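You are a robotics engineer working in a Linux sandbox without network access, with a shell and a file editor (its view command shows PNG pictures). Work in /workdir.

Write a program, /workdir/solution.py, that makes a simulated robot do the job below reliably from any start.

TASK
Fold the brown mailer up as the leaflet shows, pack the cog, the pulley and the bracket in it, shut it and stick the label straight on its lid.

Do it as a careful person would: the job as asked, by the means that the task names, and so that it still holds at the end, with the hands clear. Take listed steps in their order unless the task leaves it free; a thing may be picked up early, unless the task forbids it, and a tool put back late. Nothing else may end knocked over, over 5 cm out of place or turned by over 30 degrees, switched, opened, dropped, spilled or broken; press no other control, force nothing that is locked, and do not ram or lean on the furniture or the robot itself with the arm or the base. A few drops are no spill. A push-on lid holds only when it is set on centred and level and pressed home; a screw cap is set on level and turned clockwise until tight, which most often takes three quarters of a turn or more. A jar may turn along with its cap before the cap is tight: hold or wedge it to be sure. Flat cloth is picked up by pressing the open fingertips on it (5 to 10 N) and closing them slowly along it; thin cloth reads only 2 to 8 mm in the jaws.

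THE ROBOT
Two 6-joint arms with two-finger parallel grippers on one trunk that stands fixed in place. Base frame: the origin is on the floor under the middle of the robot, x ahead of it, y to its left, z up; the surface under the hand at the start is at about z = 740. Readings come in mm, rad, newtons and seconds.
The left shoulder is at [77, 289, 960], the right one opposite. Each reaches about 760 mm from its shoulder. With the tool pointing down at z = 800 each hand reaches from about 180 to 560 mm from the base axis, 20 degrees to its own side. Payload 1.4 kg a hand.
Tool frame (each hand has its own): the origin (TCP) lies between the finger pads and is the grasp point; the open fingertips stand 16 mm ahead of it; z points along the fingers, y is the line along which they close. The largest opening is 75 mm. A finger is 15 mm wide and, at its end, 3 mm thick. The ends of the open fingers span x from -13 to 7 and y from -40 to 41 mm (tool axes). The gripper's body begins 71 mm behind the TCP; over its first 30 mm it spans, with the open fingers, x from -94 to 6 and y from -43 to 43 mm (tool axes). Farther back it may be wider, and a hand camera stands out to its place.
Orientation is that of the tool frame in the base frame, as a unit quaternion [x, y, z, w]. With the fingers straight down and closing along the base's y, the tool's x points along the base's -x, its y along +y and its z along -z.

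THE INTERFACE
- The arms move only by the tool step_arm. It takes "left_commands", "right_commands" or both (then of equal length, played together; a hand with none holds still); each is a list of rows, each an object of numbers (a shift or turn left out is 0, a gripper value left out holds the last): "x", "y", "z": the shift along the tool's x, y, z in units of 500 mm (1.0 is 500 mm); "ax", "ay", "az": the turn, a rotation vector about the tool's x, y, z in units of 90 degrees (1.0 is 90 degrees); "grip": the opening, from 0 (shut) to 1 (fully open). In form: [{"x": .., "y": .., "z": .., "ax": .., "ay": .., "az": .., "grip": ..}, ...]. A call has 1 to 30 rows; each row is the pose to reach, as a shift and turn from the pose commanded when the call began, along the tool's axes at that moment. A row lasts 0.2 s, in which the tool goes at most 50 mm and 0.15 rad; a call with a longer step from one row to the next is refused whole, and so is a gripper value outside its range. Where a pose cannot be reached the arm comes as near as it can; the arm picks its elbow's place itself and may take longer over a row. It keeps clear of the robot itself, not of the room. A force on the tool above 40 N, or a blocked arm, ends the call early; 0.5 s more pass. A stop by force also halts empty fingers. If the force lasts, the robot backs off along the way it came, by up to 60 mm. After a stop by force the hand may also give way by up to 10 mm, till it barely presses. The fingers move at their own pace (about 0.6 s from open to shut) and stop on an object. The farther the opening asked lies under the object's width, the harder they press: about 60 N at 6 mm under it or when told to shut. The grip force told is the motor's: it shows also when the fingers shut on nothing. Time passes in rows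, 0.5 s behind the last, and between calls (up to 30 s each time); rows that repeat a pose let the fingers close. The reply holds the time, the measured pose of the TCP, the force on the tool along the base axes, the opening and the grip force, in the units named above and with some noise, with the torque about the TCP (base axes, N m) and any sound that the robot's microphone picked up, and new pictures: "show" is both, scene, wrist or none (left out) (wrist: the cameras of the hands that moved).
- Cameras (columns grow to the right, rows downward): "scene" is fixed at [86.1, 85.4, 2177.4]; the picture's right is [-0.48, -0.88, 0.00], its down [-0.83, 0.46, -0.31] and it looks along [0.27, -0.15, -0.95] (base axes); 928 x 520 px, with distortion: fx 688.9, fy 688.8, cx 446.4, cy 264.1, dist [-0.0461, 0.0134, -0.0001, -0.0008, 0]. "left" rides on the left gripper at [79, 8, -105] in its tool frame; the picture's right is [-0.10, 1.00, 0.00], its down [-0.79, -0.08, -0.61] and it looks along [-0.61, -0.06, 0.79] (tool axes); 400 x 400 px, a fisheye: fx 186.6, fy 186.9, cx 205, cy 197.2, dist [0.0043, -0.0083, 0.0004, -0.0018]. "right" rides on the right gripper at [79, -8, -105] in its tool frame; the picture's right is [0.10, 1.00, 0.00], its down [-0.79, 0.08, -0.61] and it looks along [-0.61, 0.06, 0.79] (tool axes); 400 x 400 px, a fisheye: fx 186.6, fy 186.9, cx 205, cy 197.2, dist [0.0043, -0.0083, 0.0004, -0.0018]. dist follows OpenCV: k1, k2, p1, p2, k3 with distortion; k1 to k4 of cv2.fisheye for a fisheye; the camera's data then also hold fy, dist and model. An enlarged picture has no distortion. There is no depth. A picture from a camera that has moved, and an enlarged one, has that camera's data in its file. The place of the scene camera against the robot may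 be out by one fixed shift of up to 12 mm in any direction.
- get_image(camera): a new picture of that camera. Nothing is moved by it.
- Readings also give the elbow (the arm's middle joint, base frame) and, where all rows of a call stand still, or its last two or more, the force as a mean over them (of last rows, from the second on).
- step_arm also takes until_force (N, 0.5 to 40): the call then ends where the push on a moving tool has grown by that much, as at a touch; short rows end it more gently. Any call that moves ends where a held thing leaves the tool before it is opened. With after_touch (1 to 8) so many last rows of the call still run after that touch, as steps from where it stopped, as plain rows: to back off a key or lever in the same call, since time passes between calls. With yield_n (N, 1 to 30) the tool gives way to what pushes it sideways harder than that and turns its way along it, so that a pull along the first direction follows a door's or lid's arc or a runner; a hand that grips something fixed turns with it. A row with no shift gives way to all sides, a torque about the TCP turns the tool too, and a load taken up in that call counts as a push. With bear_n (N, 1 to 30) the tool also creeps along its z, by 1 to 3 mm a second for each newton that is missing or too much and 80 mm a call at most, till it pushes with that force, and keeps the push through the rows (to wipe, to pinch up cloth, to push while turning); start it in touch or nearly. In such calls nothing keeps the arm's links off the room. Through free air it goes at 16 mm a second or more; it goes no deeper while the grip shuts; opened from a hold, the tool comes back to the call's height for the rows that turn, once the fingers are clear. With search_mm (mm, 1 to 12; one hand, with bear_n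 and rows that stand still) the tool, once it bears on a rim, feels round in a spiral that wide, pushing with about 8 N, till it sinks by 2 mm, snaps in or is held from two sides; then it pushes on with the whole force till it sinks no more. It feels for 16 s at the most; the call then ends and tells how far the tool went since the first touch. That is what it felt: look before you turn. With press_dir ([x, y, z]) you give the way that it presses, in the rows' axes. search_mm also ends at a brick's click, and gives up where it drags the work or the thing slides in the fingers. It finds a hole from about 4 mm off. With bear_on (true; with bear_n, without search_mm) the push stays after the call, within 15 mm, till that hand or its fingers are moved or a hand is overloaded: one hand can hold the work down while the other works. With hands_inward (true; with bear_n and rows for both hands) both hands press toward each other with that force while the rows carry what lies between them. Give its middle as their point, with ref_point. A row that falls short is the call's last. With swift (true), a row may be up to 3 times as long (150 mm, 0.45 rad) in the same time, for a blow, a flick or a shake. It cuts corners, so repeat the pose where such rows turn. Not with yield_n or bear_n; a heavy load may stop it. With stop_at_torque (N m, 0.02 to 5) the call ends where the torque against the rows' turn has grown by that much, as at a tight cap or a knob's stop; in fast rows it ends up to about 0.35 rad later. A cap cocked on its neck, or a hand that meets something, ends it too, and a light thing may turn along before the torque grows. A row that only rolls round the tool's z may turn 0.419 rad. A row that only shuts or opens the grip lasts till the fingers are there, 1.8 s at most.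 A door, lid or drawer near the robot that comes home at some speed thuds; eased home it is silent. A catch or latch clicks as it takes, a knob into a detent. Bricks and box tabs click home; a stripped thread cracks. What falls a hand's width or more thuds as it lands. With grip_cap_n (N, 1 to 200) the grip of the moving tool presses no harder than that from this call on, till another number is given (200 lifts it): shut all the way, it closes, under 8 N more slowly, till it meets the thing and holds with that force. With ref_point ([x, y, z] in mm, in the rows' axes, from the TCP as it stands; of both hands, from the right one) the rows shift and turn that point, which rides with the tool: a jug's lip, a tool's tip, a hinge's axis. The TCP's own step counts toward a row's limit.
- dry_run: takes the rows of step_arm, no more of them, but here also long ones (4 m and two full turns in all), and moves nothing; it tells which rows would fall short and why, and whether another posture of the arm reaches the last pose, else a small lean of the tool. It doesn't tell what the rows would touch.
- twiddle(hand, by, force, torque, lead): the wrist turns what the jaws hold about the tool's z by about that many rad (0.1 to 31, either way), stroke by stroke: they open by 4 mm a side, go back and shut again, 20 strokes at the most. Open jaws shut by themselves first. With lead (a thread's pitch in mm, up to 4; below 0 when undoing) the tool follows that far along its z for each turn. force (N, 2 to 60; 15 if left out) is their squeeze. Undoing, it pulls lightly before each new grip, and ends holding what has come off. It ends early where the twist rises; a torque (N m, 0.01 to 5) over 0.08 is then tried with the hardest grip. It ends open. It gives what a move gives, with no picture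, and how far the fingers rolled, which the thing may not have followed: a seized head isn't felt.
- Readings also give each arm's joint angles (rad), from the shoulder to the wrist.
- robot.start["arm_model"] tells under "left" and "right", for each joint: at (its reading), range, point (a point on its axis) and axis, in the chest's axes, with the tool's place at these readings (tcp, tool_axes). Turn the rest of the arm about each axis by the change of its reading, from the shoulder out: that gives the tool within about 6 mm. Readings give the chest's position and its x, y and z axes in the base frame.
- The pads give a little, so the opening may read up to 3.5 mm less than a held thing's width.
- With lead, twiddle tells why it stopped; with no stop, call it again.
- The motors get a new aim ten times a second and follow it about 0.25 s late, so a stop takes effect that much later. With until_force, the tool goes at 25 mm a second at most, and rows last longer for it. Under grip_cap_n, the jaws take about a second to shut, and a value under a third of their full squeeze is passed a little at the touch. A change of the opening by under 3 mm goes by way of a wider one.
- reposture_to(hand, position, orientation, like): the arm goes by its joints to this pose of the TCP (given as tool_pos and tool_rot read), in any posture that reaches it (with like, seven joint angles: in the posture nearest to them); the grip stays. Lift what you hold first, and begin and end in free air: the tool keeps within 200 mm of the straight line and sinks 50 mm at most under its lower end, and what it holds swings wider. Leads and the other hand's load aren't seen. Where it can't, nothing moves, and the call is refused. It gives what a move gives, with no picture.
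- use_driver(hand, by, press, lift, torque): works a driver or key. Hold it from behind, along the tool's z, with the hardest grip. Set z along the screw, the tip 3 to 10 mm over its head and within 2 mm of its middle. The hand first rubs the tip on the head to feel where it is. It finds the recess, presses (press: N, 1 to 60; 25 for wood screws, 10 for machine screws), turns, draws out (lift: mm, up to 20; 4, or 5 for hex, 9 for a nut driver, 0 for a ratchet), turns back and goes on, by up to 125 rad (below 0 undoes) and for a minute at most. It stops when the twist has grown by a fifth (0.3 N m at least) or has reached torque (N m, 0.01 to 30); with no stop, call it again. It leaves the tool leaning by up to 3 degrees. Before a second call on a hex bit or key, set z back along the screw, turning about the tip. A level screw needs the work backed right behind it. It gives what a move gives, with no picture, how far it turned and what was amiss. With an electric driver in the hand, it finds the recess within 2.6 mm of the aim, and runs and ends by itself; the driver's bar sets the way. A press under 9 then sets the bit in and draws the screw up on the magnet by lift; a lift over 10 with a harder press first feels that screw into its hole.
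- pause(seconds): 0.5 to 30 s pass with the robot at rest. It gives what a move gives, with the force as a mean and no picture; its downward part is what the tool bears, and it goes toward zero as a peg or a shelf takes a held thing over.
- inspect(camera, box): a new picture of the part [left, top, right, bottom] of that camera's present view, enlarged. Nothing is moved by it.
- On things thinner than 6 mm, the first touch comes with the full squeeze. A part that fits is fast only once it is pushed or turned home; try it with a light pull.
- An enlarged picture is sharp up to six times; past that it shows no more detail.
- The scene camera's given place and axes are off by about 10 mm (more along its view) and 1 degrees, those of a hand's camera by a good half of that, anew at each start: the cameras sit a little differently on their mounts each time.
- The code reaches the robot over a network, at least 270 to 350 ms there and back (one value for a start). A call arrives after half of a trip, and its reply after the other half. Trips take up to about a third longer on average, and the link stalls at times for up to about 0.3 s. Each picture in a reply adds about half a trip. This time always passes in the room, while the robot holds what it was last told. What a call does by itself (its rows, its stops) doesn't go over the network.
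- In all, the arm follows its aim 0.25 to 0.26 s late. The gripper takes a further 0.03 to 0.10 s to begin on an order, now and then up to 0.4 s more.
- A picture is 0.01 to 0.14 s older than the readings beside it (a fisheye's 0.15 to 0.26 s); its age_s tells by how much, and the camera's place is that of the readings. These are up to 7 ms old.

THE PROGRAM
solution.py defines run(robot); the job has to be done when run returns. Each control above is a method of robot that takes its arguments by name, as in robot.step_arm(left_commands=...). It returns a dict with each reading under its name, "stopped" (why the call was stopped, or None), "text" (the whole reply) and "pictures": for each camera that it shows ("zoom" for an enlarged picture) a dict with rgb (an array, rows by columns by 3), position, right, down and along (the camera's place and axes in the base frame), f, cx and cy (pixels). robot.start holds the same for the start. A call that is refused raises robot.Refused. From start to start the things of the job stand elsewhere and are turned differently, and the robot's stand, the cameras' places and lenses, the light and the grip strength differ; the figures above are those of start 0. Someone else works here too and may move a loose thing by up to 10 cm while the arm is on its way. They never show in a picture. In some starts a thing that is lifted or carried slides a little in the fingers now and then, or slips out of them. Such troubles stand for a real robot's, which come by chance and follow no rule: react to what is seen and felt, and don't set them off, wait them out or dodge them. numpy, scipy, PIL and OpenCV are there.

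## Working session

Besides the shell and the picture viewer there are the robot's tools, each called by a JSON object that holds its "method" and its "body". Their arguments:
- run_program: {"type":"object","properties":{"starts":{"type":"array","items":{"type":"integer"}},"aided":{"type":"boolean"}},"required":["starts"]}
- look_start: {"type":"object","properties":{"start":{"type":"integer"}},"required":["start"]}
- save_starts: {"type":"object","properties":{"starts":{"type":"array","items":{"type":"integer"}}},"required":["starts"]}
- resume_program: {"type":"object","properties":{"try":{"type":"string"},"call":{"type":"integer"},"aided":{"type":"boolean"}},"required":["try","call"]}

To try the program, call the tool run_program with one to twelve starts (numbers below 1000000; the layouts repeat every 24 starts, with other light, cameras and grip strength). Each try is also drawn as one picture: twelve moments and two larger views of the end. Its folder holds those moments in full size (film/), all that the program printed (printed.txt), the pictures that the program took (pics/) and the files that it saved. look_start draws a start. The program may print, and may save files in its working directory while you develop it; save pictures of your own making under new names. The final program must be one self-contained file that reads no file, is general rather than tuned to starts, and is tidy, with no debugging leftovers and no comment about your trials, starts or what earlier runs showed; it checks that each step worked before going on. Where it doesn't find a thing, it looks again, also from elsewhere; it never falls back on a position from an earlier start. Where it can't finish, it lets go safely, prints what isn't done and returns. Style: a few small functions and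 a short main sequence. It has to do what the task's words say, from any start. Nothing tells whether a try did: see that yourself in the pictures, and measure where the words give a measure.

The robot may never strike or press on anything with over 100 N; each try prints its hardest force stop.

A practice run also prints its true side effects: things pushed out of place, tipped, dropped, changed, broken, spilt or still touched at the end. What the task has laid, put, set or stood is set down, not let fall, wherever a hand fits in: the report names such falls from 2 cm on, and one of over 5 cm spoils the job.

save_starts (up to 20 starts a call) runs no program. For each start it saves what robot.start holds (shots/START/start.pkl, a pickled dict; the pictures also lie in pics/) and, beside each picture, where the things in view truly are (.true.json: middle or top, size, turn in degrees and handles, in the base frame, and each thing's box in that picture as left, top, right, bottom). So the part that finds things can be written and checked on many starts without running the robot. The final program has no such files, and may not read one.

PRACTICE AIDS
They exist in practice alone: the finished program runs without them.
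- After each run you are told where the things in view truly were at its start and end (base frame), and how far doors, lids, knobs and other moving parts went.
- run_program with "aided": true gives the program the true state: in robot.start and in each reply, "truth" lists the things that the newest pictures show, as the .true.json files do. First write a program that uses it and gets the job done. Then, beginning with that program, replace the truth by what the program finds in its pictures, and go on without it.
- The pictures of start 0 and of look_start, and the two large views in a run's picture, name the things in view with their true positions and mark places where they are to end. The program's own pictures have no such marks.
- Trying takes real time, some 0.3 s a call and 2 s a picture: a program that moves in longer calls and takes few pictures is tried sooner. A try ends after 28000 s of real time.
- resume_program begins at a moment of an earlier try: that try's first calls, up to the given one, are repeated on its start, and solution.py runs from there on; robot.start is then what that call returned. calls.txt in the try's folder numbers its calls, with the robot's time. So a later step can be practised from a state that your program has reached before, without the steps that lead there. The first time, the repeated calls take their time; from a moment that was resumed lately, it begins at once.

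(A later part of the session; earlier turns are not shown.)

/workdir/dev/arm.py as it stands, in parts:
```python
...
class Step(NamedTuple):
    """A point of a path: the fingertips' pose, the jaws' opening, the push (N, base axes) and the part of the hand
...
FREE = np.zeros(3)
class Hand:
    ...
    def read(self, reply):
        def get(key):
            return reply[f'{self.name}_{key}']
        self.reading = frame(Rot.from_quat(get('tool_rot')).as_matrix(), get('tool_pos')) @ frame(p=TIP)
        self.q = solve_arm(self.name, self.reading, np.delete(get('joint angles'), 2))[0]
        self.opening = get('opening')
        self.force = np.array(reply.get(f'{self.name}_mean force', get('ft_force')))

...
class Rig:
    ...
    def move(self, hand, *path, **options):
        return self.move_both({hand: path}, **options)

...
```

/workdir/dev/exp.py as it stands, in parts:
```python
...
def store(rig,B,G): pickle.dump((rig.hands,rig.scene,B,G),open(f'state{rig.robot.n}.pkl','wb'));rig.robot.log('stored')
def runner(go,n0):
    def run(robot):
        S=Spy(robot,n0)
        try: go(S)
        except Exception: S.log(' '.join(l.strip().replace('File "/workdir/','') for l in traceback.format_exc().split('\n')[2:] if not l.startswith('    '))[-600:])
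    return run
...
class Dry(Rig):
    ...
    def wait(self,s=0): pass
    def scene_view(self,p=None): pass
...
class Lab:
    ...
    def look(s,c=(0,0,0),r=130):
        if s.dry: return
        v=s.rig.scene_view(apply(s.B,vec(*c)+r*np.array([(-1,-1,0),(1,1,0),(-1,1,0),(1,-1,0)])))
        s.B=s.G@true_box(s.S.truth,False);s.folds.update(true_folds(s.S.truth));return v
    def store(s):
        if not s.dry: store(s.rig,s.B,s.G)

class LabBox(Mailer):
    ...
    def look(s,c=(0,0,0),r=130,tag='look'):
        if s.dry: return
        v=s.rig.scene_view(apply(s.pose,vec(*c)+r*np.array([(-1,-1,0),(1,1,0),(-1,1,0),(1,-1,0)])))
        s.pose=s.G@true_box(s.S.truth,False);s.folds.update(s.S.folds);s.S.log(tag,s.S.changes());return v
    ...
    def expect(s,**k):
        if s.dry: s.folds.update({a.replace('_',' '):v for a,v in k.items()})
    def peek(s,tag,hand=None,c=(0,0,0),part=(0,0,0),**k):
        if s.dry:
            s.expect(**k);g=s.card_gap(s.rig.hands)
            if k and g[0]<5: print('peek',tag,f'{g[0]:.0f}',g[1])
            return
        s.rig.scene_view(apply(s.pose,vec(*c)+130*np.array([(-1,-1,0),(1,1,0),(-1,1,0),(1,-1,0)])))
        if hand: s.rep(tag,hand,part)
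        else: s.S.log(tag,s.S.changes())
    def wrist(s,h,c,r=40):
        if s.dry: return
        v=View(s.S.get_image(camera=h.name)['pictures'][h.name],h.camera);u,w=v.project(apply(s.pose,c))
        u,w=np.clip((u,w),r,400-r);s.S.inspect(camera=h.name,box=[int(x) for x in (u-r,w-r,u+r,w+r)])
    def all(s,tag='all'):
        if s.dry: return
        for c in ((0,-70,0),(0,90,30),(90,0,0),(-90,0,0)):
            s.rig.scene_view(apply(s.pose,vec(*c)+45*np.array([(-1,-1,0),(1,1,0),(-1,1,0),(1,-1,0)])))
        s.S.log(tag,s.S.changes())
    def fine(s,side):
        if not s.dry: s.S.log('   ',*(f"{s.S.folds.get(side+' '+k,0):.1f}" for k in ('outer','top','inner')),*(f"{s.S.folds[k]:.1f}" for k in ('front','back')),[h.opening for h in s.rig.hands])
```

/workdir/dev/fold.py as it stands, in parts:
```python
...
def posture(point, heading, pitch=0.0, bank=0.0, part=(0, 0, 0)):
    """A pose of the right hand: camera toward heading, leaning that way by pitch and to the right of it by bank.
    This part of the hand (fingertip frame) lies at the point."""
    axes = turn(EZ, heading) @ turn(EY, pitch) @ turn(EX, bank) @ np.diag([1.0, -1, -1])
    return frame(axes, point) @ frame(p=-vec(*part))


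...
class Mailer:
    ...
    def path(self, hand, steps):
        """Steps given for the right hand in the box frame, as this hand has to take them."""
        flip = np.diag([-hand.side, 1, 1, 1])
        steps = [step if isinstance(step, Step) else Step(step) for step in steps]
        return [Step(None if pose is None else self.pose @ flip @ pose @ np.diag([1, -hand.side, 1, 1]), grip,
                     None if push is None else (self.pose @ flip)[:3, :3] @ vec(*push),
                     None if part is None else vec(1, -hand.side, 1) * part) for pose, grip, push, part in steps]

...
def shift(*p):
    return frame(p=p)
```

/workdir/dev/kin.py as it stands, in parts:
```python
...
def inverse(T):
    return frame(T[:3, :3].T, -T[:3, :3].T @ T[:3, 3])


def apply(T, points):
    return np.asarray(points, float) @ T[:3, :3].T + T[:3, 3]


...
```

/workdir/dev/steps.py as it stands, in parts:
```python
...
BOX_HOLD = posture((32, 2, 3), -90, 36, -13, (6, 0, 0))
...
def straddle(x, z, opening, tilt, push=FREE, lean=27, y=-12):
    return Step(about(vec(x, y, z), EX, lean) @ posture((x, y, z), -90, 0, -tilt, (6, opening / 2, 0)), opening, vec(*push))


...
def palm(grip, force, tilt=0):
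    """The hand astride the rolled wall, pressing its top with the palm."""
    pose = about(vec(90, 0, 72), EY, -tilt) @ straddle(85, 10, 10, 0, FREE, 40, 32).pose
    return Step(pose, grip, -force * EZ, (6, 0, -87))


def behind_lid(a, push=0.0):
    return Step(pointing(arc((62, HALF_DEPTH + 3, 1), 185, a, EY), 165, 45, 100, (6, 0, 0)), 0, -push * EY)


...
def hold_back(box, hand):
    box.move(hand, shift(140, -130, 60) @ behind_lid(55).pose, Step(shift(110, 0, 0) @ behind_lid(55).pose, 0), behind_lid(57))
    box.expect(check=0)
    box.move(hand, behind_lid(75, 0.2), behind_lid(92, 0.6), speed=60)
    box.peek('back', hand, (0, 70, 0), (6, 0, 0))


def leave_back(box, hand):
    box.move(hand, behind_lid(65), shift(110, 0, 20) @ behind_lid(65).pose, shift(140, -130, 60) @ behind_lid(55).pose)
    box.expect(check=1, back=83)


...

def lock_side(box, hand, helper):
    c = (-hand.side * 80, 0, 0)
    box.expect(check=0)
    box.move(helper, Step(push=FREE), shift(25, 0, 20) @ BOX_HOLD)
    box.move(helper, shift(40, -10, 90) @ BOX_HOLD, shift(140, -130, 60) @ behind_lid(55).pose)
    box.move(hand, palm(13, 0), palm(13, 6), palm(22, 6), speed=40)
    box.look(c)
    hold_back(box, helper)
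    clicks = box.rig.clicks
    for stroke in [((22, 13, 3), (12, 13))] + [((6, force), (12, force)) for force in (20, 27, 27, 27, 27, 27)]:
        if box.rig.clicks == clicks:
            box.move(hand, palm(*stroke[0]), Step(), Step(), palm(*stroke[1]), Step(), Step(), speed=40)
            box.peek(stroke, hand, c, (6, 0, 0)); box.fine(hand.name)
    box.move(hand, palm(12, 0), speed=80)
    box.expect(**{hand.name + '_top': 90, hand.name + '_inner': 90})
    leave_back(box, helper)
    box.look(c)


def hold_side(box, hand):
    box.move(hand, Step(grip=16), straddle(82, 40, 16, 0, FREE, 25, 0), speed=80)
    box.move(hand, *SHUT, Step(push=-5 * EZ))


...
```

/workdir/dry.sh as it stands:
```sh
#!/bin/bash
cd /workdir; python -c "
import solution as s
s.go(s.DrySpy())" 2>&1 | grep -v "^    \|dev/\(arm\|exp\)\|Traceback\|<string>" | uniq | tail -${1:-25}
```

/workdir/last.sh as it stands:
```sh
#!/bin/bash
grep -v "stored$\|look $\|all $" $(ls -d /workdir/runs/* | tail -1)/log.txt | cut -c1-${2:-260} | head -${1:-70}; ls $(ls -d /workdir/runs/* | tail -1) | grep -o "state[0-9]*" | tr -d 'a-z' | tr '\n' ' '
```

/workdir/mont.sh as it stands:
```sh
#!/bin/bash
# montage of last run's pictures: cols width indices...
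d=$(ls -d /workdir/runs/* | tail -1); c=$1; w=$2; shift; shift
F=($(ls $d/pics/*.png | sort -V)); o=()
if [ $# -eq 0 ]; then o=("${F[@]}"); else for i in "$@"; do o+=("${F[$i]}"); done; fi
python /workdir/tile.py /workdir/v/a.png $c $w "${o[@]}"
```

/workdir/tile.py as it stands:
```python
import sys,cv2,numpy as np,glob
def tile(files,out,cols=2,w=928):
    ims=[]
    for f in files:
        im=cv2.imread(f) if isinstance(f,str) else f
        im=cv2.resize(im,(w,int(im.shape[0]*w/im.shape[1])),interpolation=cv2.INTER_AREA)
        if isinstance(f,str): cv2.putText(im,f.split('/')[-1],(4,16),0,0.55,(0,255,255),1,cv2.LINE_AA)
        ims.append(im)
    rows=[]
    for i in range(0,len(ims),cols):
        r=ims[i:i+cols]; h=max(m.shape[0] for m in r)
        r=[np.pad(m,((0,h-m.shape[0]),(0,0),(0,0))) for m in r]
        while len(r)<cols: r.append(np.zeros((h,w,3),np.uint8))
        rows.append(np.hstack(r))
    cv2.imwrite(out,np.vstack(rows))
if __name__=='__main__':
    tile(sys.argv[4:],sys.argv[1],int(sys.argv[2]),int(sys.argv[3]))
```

{"method": "resume_program", "body": {"try": "055_start14", "call": 576, "aided": true}}

```text
start 14: the program ran to its end; ended at 876 s after 71 calls; force stops 0; side effects: post box right side is still touched; post box right inner is still touched; post box left side is still touched; post box left inner is still touched; picture: runs/063_start14/film.png
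truly, at the start (base frame, mm): brown mailer middle [342.0, 29.0, 741.0], turned -108.0 degrees; cog middle [511.0, 156.0, 748.0], turned -55.0 degrees; brown mailer inside top [346.0, 28.0, 743.0], turned -108.0 degrees; pulley middle [432.0, 298.0, 748.0], turned 138.0 degrees; bracket middle [541.0, 264.0, 748.0], turned -125.0 degrees; label middle [510.0, -414.0, 815.0], turned -96.0 degrees; brown mailer right outer wall middle [302.0, -92.0, 741.0], turned to -0.0 degrees (shut 90.0, open 0.0); brown mailer right wall top middle [290.0, -127.0, 741.0], turned to -0.0 degrees (shut 90.0, open 0.0); brown mailer right inner wall middle [279.0, -162.0, 741.0], turned to -0.0 degrees (shut 90.0, open 0.0); brown mailer right back ear middle [387.0, -104.0, 741.0], turned to 0.0 degrees (shut 90.0, open 0.0); brown mailer right front ear middle [227.0, -51.0, 741.0], turned to -0.0 degrees (shut 90.0, open 0.0); brown mailer back wall middle [424.0, 2.0, 741.0], turned to -0.0 degrees (shut 90.0, open 0.0); brown mailer right lid wing middle [469.0, -126.0, 741.0], turned to 0.0 degrees (shut 90.0, open 0.0); brown mailer front wall middle [262.0, 56.0, 741.0], turned to 0.0 degrees (shut 90.0, open 0.0); brown mailer lid middle [503.0, -24.0, 741.0], turned to -0.0 degrees (shut 90.0, open 0.0); brown mailer left back ear middle [458.0, 110.0, 741.0], turned to 0.0 degrees (shut 90.0, open 0.0)
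truly, at the end (base frame, mm): brown mailer middle [428.0, 1.0, 741.0], turned -87.0 degrees; cog middle [511.0, 156.0, 748.0], turned -55.0 degrees; brown mailer inside top [432.0, 1.0, 743.0], turned -87.0 degrees; pulley middle [432.0, 298.0, 748.0], turned 138.0 degrees; bracket middle [541.0, 264.0, 748.0], turned -125.0 degrees; label middle [510.0, -414.0, 815.0], turned -96.0 degrees; brown mailer left inner wall middle [423.0, 87.0, 780.0], turned to 121.8 degrees (shut 90.0, open 0.0); brown mailer left outer wall middle [423.0, 94.0, 776.0], turned to 90.4 degrees (shut 90.0, open 0.0); brown mailer right wall top middle [433.0, -89.0, 810.0], turned to 88.7 degrees (shut 90.0, open 0.0); brown mailer left wall top middle [423.0, 90.0, 811.0], turned to 56.5 degrees (shut 90.0, open 0.0); brown mailer right inner wall middle [432.0, -86.0, 776.0], turned to 91.7 degrees (shut 90.0, open 0.0); brown mailer right outer wall middle [433.0, -92.0, 776.0], turned to 90.2 degrees (shut 90.0, open 0.0); brown mailer right front ear middle [404.0, -91.0, 774.0], turned to 89.7 degrees (shut 90.0, open 0.0); brown mailer left front ear middle [394.0, 89.0, 774.0], turned to 90.0 degrees (shut 90.0, open 0.0); brown mailer left lid wing middle [476.0, 111.0, 859.0], turned to 0.0 degrees (shut 90.0, open 0.0); brown mailer right lid wing middle [488.0, -103.0, 859.0], turned to -1.1 degrees (shut 90.0, open 0.0)
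truly, parts that move: brown mailer right outer wall turns from 90 (shut) to 0 (open) degrees: -0 at the start, -0 to 90.4 on the way, 90.2 at the end; brown mailer right wall top turns from 90 (shut) to 0 (open) degrees: -0 at the start, -0 to 91 on the way, 88.7 at the end; brown mailer right inner wall turns from 90 (shut) to 0 (open) degrees: -0 at the start, -0 to 120.8 on the way, 91.7 at the end; brown mailer right back ear turns from 90 (shut) to 0 (open) degrees: 0 at the start, 0 to 89.4 on the way, 89.4 at the end; brown mailer right front ear turns from 90 (shut) to 0 (open) degrees: -0 at the start, -0 to 89.9 on the way, 89.7 at the end; brown mailer back wall turns from 90 (shut) to 0 (open) degrees: -0 at the start, -0 to 90.4 on the way, 88.1 at the end; brown mailer right lid wing turns from 90 (shut) to 0 (open) degrees: 0 at the start, -1.2 to 0.6 on the way, -1.1 at the end; brown mailer front wall turns from 90 (shut) to 0 (open) degrees: 0 at the start, 0 to 90 on the way, 90 at the end
```

```bash
cd /workdir; ./last.sh 50 160; grep -A3 "reposture" runs/063*/full.txt | cut -c1-200
```

```text
#581 look RBE=89 RFE=90 RI=114 RO=90 RT=54 X=404 Z=3 back=78
#584 back 62 48 186 | 62 47 185 | F -0.6 2.3 -0.2 | RI=112 Z=1 back=90 lid=3
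#585 STOP row 10 (right hand): the held thing left the tool
#588 ((22, 13, 3), (12, 13)) 90 32 10 | 93 15 6 | F 1.1 -5.9 20.6 | RI=108 RT=70 lid=2 tuck=2 yaw=-88
#588     89.8 70.2 108.1 83.4 89.5 [0.0, 11.8]
#589 heard: click
#590 ((6, 20), (12, 20)) 90 32 10 | 93 16 3 | F 0.3 -4.7 24.9 | RI=88 RT=91 X=406
#590     89.6 91.0 88.4 83.5 89.3 [0.0, 12.0]
#594 look RI=90 RT=90 X=412 yaw=-85
#597 look RI=91 X=422 lid=1
#604 110 81 18 23 | 78 19 24 | F 2.2 -1.6 2.1 | LBE=113 Y=5
#606 158 57 37 23 | 63 41 17 | F 1.0 -2.3 -0.2 | LBE=149 LW=-2 X=427 Y=2 back=89
#609 look LBE=79
#612 110 81 -18 23 | 81 -26 19 | F 2.7 -0.2 1.0 | LFE=116
#614 140 64 -28 23 | 67 -39 17 | F 1.2 3.1 1.4 | LFE=172 X=425
#617 look LFE=92
#621 back 62 48 186 | 62 54 184 | F -1.0 4.0 0.2 | lid=2
#626 front 70 -53 56 | 71 -56 54 | F 1.0 -2.4 1.5 | X=427 front=90
#632 raised 86 -10 122 | 97 -12 121 | F 3.3 -0.6 -1.1 | LI=19 LO=77 LT=8
#634 look LI=29 LT=10
#641 over 52 10 52 | 52 8 48 | F 1.4 -1.5 1.5 | LBE=89 LI=106 LO=85 LT=23 LW=0 yaw=-87
#643 closed 85 15 30 | 82 15 34 | F -1.5 -1.2 2.8 | LFE=90 LI=126 LO=90 LT=49
#647 all LI=122 LT=56
601 617 628 647 #579 reposture_to {'hand': 'left', 'position': [419.5617708435566, 223.0781381755699, 967.9365104328697], 'orientation': [-0.21085314691943302, 0.895178318613055, -0.392640879401088, -0.00546517542409
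time: 757.3
left_tool_pos: [419.6, 222.6, 965.2]
left_tool_rot: [-0.211, 0.896, -0.39, -0.011]
--
#593 reposture_to {'hand': 'left', 'position': [444.0522692941414, 223.81777620762296, 967.968778406912], 'orientation': [-0.21061313309230625, 0.8952495168559145, -0.39260975555681615, -0.00529061243
time: 781.8
left_tool_pos: [443.7, 224.3, 966.3]
left_tool_rot: [-0.211, 0.896, -0.391, -0.006]
```

```bash
cd /workdir; cat dev/shape.py; python -c "
import json,glob
for f in sorted(glob.glob('shots/14/pics/*scene*.true.json')):
  t=json.load(open(f))
  for x in (t if isinstance(t,list) else t['things']):
    if 'mailer' not in x['name'] or 'inside' in x['name']: print(x)
"
```

```text
from dbg import *
from scipy.spatial import ConvexHull, cKDTree
def boxpts(x,y,z): return np.array([(a,b,c) for a in x for b in y for c in z],float)
def cyl(a,b,r,n=12):
    a,b=vec(*a),vec(*b);M=aim(b-a,(.3,.5,.81))
    ring=np.array([M@(r*np.cos(t),r*np.sin(t),0) for t in np.arange(n)*2*np.pi/n]);return np.vstack([a+ring,b+ring])
SEC=[(0,-6,2.8),(-20,-22,7.5),(-50,-48,19),(-63,-92,26),(-75,-92,26)]
def links(hand,q):
    s=SIDE[hand];y=300*s
    joints = (((60, y, 919), -s * EZ), ((80, y, 960), EY), ((80, y, 1224), EY),((325, y, 1284), EY), ((325, y, 1210), s * EX), ((325, y, 1175), s * EZ))
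    T=np.eye(4);o=[]
    for (p,a),an in zip(joints,np.degrees(q-Q_REST)):
        T=T@about(vec(*p),a,an);o.append(T@frame(p=(0,y,0)))
    return o
class Cv:
    def __init__(s,pts,step=8):
        h=ConvexHull(pts);s.v=pts;s.tri=h.simplices;s.n=h.equations[:,:3];s.eq=np.unique(h.equations.round(5),axis=0)
        P=[]
        for t in pts[h.simplices]:
            n=int(max(np.linalg.norm(t-np.roll(t,1,0),axis=1))/step)+1
            P+=[(i*t[0]+j*t[1]+(n-i-j)*t[2])/n for i in range(n+1) for j in range(n+1-i)]
        P=np.array(P);_,i=np.unique(np.round(P/(step*.7)),axis=0,return_index=True);s.p=np.vstack([P[i],pts])
FING={sg:[Cv(np.vstack([boxpts((a[1],6),(0,sg*a[2]),(a[0],)),boxpts((b[1],6),(0,sg*b[2]),(b[0],))]),4 if a[0]==0 else 7) for a,b in zip(SEC,SEC[1:])] for sg in (-1,1)}
TOOL={'body':Cv(boxpts((-94,6),(-45,45),(-95,-75))),'motor':Cv(cyl((-44,0,-95),(-44,0,-212),29))}
CAM={h:{'cam':Cv(boxpts((73,97),(8*SIDE[h]-11,8*SIDE[h]+11),(-140,-116))),'stalk':Cv(cyl((-15,0,-130),(80,8*SIDE[h],-130),5,4))} for h in HANDS}
ARM={'j5':(3,Cv(cyl((345,0,1210),(400,0,1210),30))),'l4':(3,Cv(np.vstack([cyl((325,-32,1284),(325,32,1284),30),boxpts((365,390),(-25,25),(1235,))]))),
     'fore':(2,Cv(np.vstack([cyl((120,0,1284),(300,0,1284),28)]),14)),'elbow':(2,Cv(np.vstack([cyl((80,-45,1224),(80,45,1224),35),cyl((125,-35,1280),(125,35,1280),30)]),14)),'upper':(1,Cv(cyl((80,0,960),(80,0,1224),35),20))}
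def parts(hand,q,grip,T=None):
    Ls=links(hand,q);T0=chain(hand,q)[2];T=T0 if T is None else T;C=T@inverse(T0)
    o=[(f'f{"+" if sg>0 else "-"}{i}',c,T@frame(p=(0,sg*grip/2,0))) for sg in FING for i,c in enumerate(FING[sg])]
    o+=[(n,c,T) for n,c in {**TOOL,**CAM[hand]}.items()]
    return o+[(n,c,C@Ls[i]) for n,(i,c) in ARM.items()]
def cloud(ps): return np.vstack([apply(T,c.p) for n,c,T in ps]),np.concatenate([[n]*len(c.p) for n,c,T in ps])
def arm_gap(a,b):
    A,na=cloud(a);B,nb=cloud(b);d,i=cKDTree(A).query(B,distance_upper_bound=80);k=d.argmin()
    return (d[k],na[i[k]],nb[k]) if d[k]<80 else (80,'','')
def poly_dist(P,poly):
    a=poly;d=np.roll(poly,-1,0)-a;w=P[:,None]-a;t=np.clip((w*d).sum(2)/np.maximum((d*d).sum(1),1e-9),0,1)
    dist=np.linalg.norm(w-t[...,None]*d,axis=2).min(1)
    cr=((a[:,1]>P[:,None,1])!=(a[:,1]+d[:,1]>P[:,None,1]))&(w[...,0]<d[:,0]*w[...,1]/np.where(d[:,1]==0,1e-9,d[:,1]))
    return np.where(cr.sum(1)%2==1,0,dist)
def panel_gaps(ps,B,folds,touch=()):
    A,n=cloud([p for p in ps if p[0] not in('upper','elbow')]);A=apply(inverse(B),A);Fr=panel_frames(folds);out=[]
    tip=np.isin(n,('f+0','f-0'));fing=np.char.startswith(n,'f+')|np.char.startswith(n,'f-')
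    for k,p in PANELS.items():
        Q=apply(inverse(Fr[k]),A);Q[:,2]-=CARD/2;lo,hi=p[3].min(0)-30,p[3].max(0)+30
        m=(np.abs(Q[:,2])<30)&np.all((Q[:,:2]>lo)&(Q[:,:2]<hi),1)
        if k in touch: m&=~tip
        if k+'!' in touch: m&=~fing
        if abs(Fr[k][2,2]-1)<1e-3 and abs(Fr[k][2,3])<1: continue
        if not m.any(): continue
        d=np.hypot(poly_dist(Q[m,:2],p[3]),Q[m,2])-CARD/2+(8 if k in touch else 0);i=d.argmin();out.append((d[i],f'{n[m][i]}~{k}'))
    return out
{'name': 'cog', 'centre': [511.0, 156.0, 748.0], 'size': [43.0, 43.0, 16.0], 'yaw': -55.0, 'tilt': 0, 'foot_top_z': [740.0, 756.0], 'box': [363, 243, 387, 267]}
{'name': 'brown mailer inside', 'top': [346.0, 28.0, 743.0], 'size': [142.0, 76.0], 'yaw': -108.0}
{'name': 'pulley', 'centre': [432.0, 298.0, 748.0], 'size': [38.0, 36.0, 16.0], 'yaw': 138.0, 'tilt': 0, 'foot_top_z': [740.0, 756.0], 'box': [290, 285, 311, 306]}
{'name': 'bracket', 'centre': [541.0, 264.0, 748.0], 'size': [44.0, 32.0, 16.0], 'yaw': -125.0, 'tilt': 0, 'foot_top_z': [740.0, 756.0], 'box': [306, 228, 327, 254]}
{'name': 'label', 'centre': [510.0, -414.0, 815.0], 'size': [60.0, 80.0, 0.0], 'yaw': -96.0, 'tilt': 0, 'foot_top_z': [815.0, 816.0], 'box': [661, 221, 693, 265]}
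```

```bash
cd /workdir; python - <<'E'
s=open('dev/steps.py').read()
a=s.index('def lock_side');b=s.index('def hold_side')
new='''def press_home(box, hand):
    c = (-hand.side * 80, 0, 0)
    clicks = box.rig.clicks
    for stroke in [((22, 13, 3), (12, 13))] + [((6, force), (12, force)) for force in (20, 27, 27, 27, 27, 27)]:
        if box.rig.clicks == clicks:
            box.move(hand, palm(*stroke[0]), Step(), Step(), palm(*stroke[1]), Step(), Step(), speed=40)
            box.peek(stroke, hand, c, (6, 0, 0)); box.fine(hand.name)
    box.move(hand, palm(12, 0), speed=80)
    box.expect(**{hand.name + '_top': 90, hand.name + '_inner': 90})


def lock_side(box, hand, helper):
    c = (-hand.side * 80, 0, 0)
    box.expect(check=0)
    box.move(helper, Step(push=FREE), shift(25, 0, 20) @ BOX_HOLD)
    box.move(helper, shift(40, -10, 90) @ BOX_HOLD, shift(140, -130, 60) @ behind_lid(55).pose)
    box.move(hand, palm(13, 0), palm(13, 6), palm(22, 6), speed=40)
    box.look(c)
    hold_back(box, helper)
    press_home(box, hand)
    leave_back(box, helper)
    box.look(c)


def leave_side(box, hand):
    box.move(hand, Step(push=FREE), straddle(75, 30, 30, 0, FREE, 35, 12), straddle(75, 100, 30, 0, FREE, 35, -20), speed=80)
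    box.move(hand, straddle(180, 160, 30, 0, FREE, 20, -60))


'''
open('dev/steps.py','w').write(s[:a]+new+s[b:])
E
cat > solution.py <<'E'
import sys; sys.path.insert(0,'/workdir/dev')
from exp import *
def go(S):
    m=LabBox(S,'/workdir/runs/063_start14/state647.pkl');L,R=m.rig.hands
    m.expect(check=0)
    m.move(L, palm(13, 0), palm(13, 6), palm(22, 6), speed=40)
    press_home(m,L)
    leave_side(m,L);leave_side(m,R);m.look();m.all();m.store()
    for h,p,r in ((L,(511,156,748),50),(L,(432,298,748),50),(L,(541,264,748),50),(R,(510,-414,800),110)):
        m.rig.move(h,posture(vec(*p)+(-50,0,50),180-(30 if p[1]==156 else 0),30),Step(grip=75))
        m.rig.wait();m.wrist(h,apply(inverse(m.pose),p),r)
    m.rig.move(R,posture((420,-414,810),180,65));m.rig.wait();m.wrist(R,apply(inverse(m.pose),p),70)
    m.rig.scene_view(vec(*p)+np.array([(-100,-100,0),(100,100,0),(-100,100,0),(100,-100,0)]))
run=runner(go,647)
E
./dry.sh
```

```text
(no output)
```

{"method": "resume_program", "body": {"try": "063_start14", "call": 647, "aided": true}}

```text
start 14: the program ran to its end; ended at 930 s after 41 calls; force stops 0; side effects: none; picture: runs/064_start14/film.png
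truly, at the start (base frame, mm): brown mailer middle [342.0, 29.0, 741.0], turned -108.0 degrees; cog middle [511.0, 156.0, 748.0], turned -55.0 degrees; brown mailer inside top [346.0, 28.0, 743.0], turned -108.0 degrees; pulley middle [432.0, 298.0, 748.0], turned 138.0 degrees; bracket middle [541.0, 264.0, 748.0], turned -125.0 degrees; label middle [510.0, -414.0, 815.0], turned -96.0 degrees; brown mailer right outer wall middle [302.0, -92.0, 741.0], turned to -0.0 degrees (shut 90.0, open 0.0); brown mailer right wall top middle [290.0, -127.0, 741.0], turned to -0.0 degrees (shut 90.0, open 0.0); brown mailer right inner wall middle [279.0, -162.0, 741.0], turned to -0.0 degrees (shut 90.0, open 0.0); brown mailer right back ear middle [387.0, -104.0, 741.0], turned to 0.0 degrees (shut 90.0, open 0.0); brown mailer right front ear middle [227.0, -51.0, 741.0], turned to -0.0 degrees (shut 90.0, open 0.0); brown mailer back wall middle [424.0, 2.0, 741.0], turned to -0.0 degrees (shut 90.0, open 0.0); brown mailer right lid wing middle [469.0, -126.0, 741.0], turned to 0.0 degrees (shut 90.0, open 0.0); brown mailer front wall middle [262.0, 56.0, 741.0], turned to 0.0 degrees (shut 90.0, open 0.0); brown mailer lid middle [503.0, -24.0, 741.0], turned to -0.0 degrees (shut 90.0, open 0.0); brown mailer left back ear middle [458.0, 110.0, 741.0], turned to 0.0 degrees (shut 90.0, open 0.0)
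truly, at the end (base frame, mm): brown mailer middle [428.0, 4.0, 741.0], turned -87.0 degrees; cog middle [511.0, 156.0, 748.0], turned -55.0 degrees; brown mailer inside top [432.0, 4.0, 743.0], turned -87.0 degrees; pulley middle [432.0, 298.0, 748.0], turned 138.0 degrees; bracket middle [541.0, 264.0, 748.0], turned -125.0 degrees; label middle [510.0, -414.0, 815.0], turned -96.0 degrees; brown mailer left lid wing middle [480.0, 114.0, 859.0], turned to -0.0 degrees (shut 90.0, open 0.0); label feeder middle [552.0, -419.0, 777.0], turned -96.0 degrees; brown mailer left wall top middle [422.0, 94.0, 809.0], turned to 90.6 degrees (shut 90.0, open 0.0); brown mailer left outer wall middle [422.0, 98.0, 776.0], turned to 89.6 degrees (shut 90.0, open 0.0); brown mailer left inner wall middle [422.0, 90.0, 776.0], turned to 88.8 degrees (shut 90.0, open 0.0); brown mailer back wall middle [481.0, 7.0, 776.0], turned to 87.3 degrees (shut 90.0, open 0.0); brown mailer lid middle [486.0, 8.0, 859.0], turned to -1.5 degrees (shut 90.0, open 0.0); brown mailer front wall middle [375.0, 1.0, 775.0], turned to 88.8 degrees (shut 90.0, open 0.0); brown mailer tuck flap middle [491.0, 8.0, 939.0], turned to 1.2 degrees (shut 90.0, open 0.0); brown mailer right outer wall middle [433.0, -89.0, 776.0], turned to 89.6 degrees (shut 90.0, open 0.0)
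truly, parts that move: brown mailer right outer wall turns from 90 (shut) to 0 (open) degrees: -0 at the start, -0 to 90.4 on the way, 89.6 at the end; brown mailer right wall top turns from 90 (shut) to 0 (open) degrees: -0 at the start, -0 to 91 on the way, 87.1 at the end; brown mailer right inner wall turns from 90 (shut) to 0 (open) degrees: -0 at the start, -0 to 120.8 on the way, 92.3 at the end; brown mailer right back ear turns from 90 (shut) to 0 (open) degrees: 0 at the start, 0 to 89.4 on the way, 89.4 at the end; brown mailer right front ear turns from 90 (shut) to 0 (open) degrees: -0 at the start, -0 to 89.9 on the way, 89.4 at the end; brown mailer back wall turns from 90 (shut) to 0 (open) degrees: -0 at the start, -0 to 90.4 on the way, 87.3 at the end; brown mailer right lid wing turns from 90 (shut) to 0 (open) degrees: 0 at the start, -1.2 to 0.6 on the way, -1 at the end; brown mailer front wall turns from 90 (shut) to 0 (open) degrees: 0 at the start, 0 to 90 on the way, 88.8 at the end
```

```bash
cd /workdir; ./last.sh 50 160; ./mont.sh 3 450 -10 -8 -6 -4 -2 -1
```

```text
#649 STOP row 9 (left hand): the held thing left the tool
#651 ((22, 13, 3), (12, 13)) 90 32 10 | 88 31 9 | F -1.3 -1.8 13.3 | LBE=90 LFE=90 LI=108 LO=90 LT=70 X=430
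#651     89.8 69.6 108.1 90.0 87.3 [12.0, 8.8]
#653 ((6, 20), (12, 20)) 90 32 10 | 90 29 8 | F -2.0 -1.4 20.4 | 
#653     89.8 70.2 108.4 90.0 87.3 [11.8, 8.8]
#654 heard: click
#655 ((6, 27), (12, 27)) 90 32 10 | 93 26 2 | F -1.5 -1.9 26.2 | LI=89 LT=91
#655     89.5 90.8 88.6 90.0 87.3 [11.8, 8.8]
#663 look LW=-0 RT=87 X=428 Y=4 front=89 lid=-2 tuck=1
667 
```

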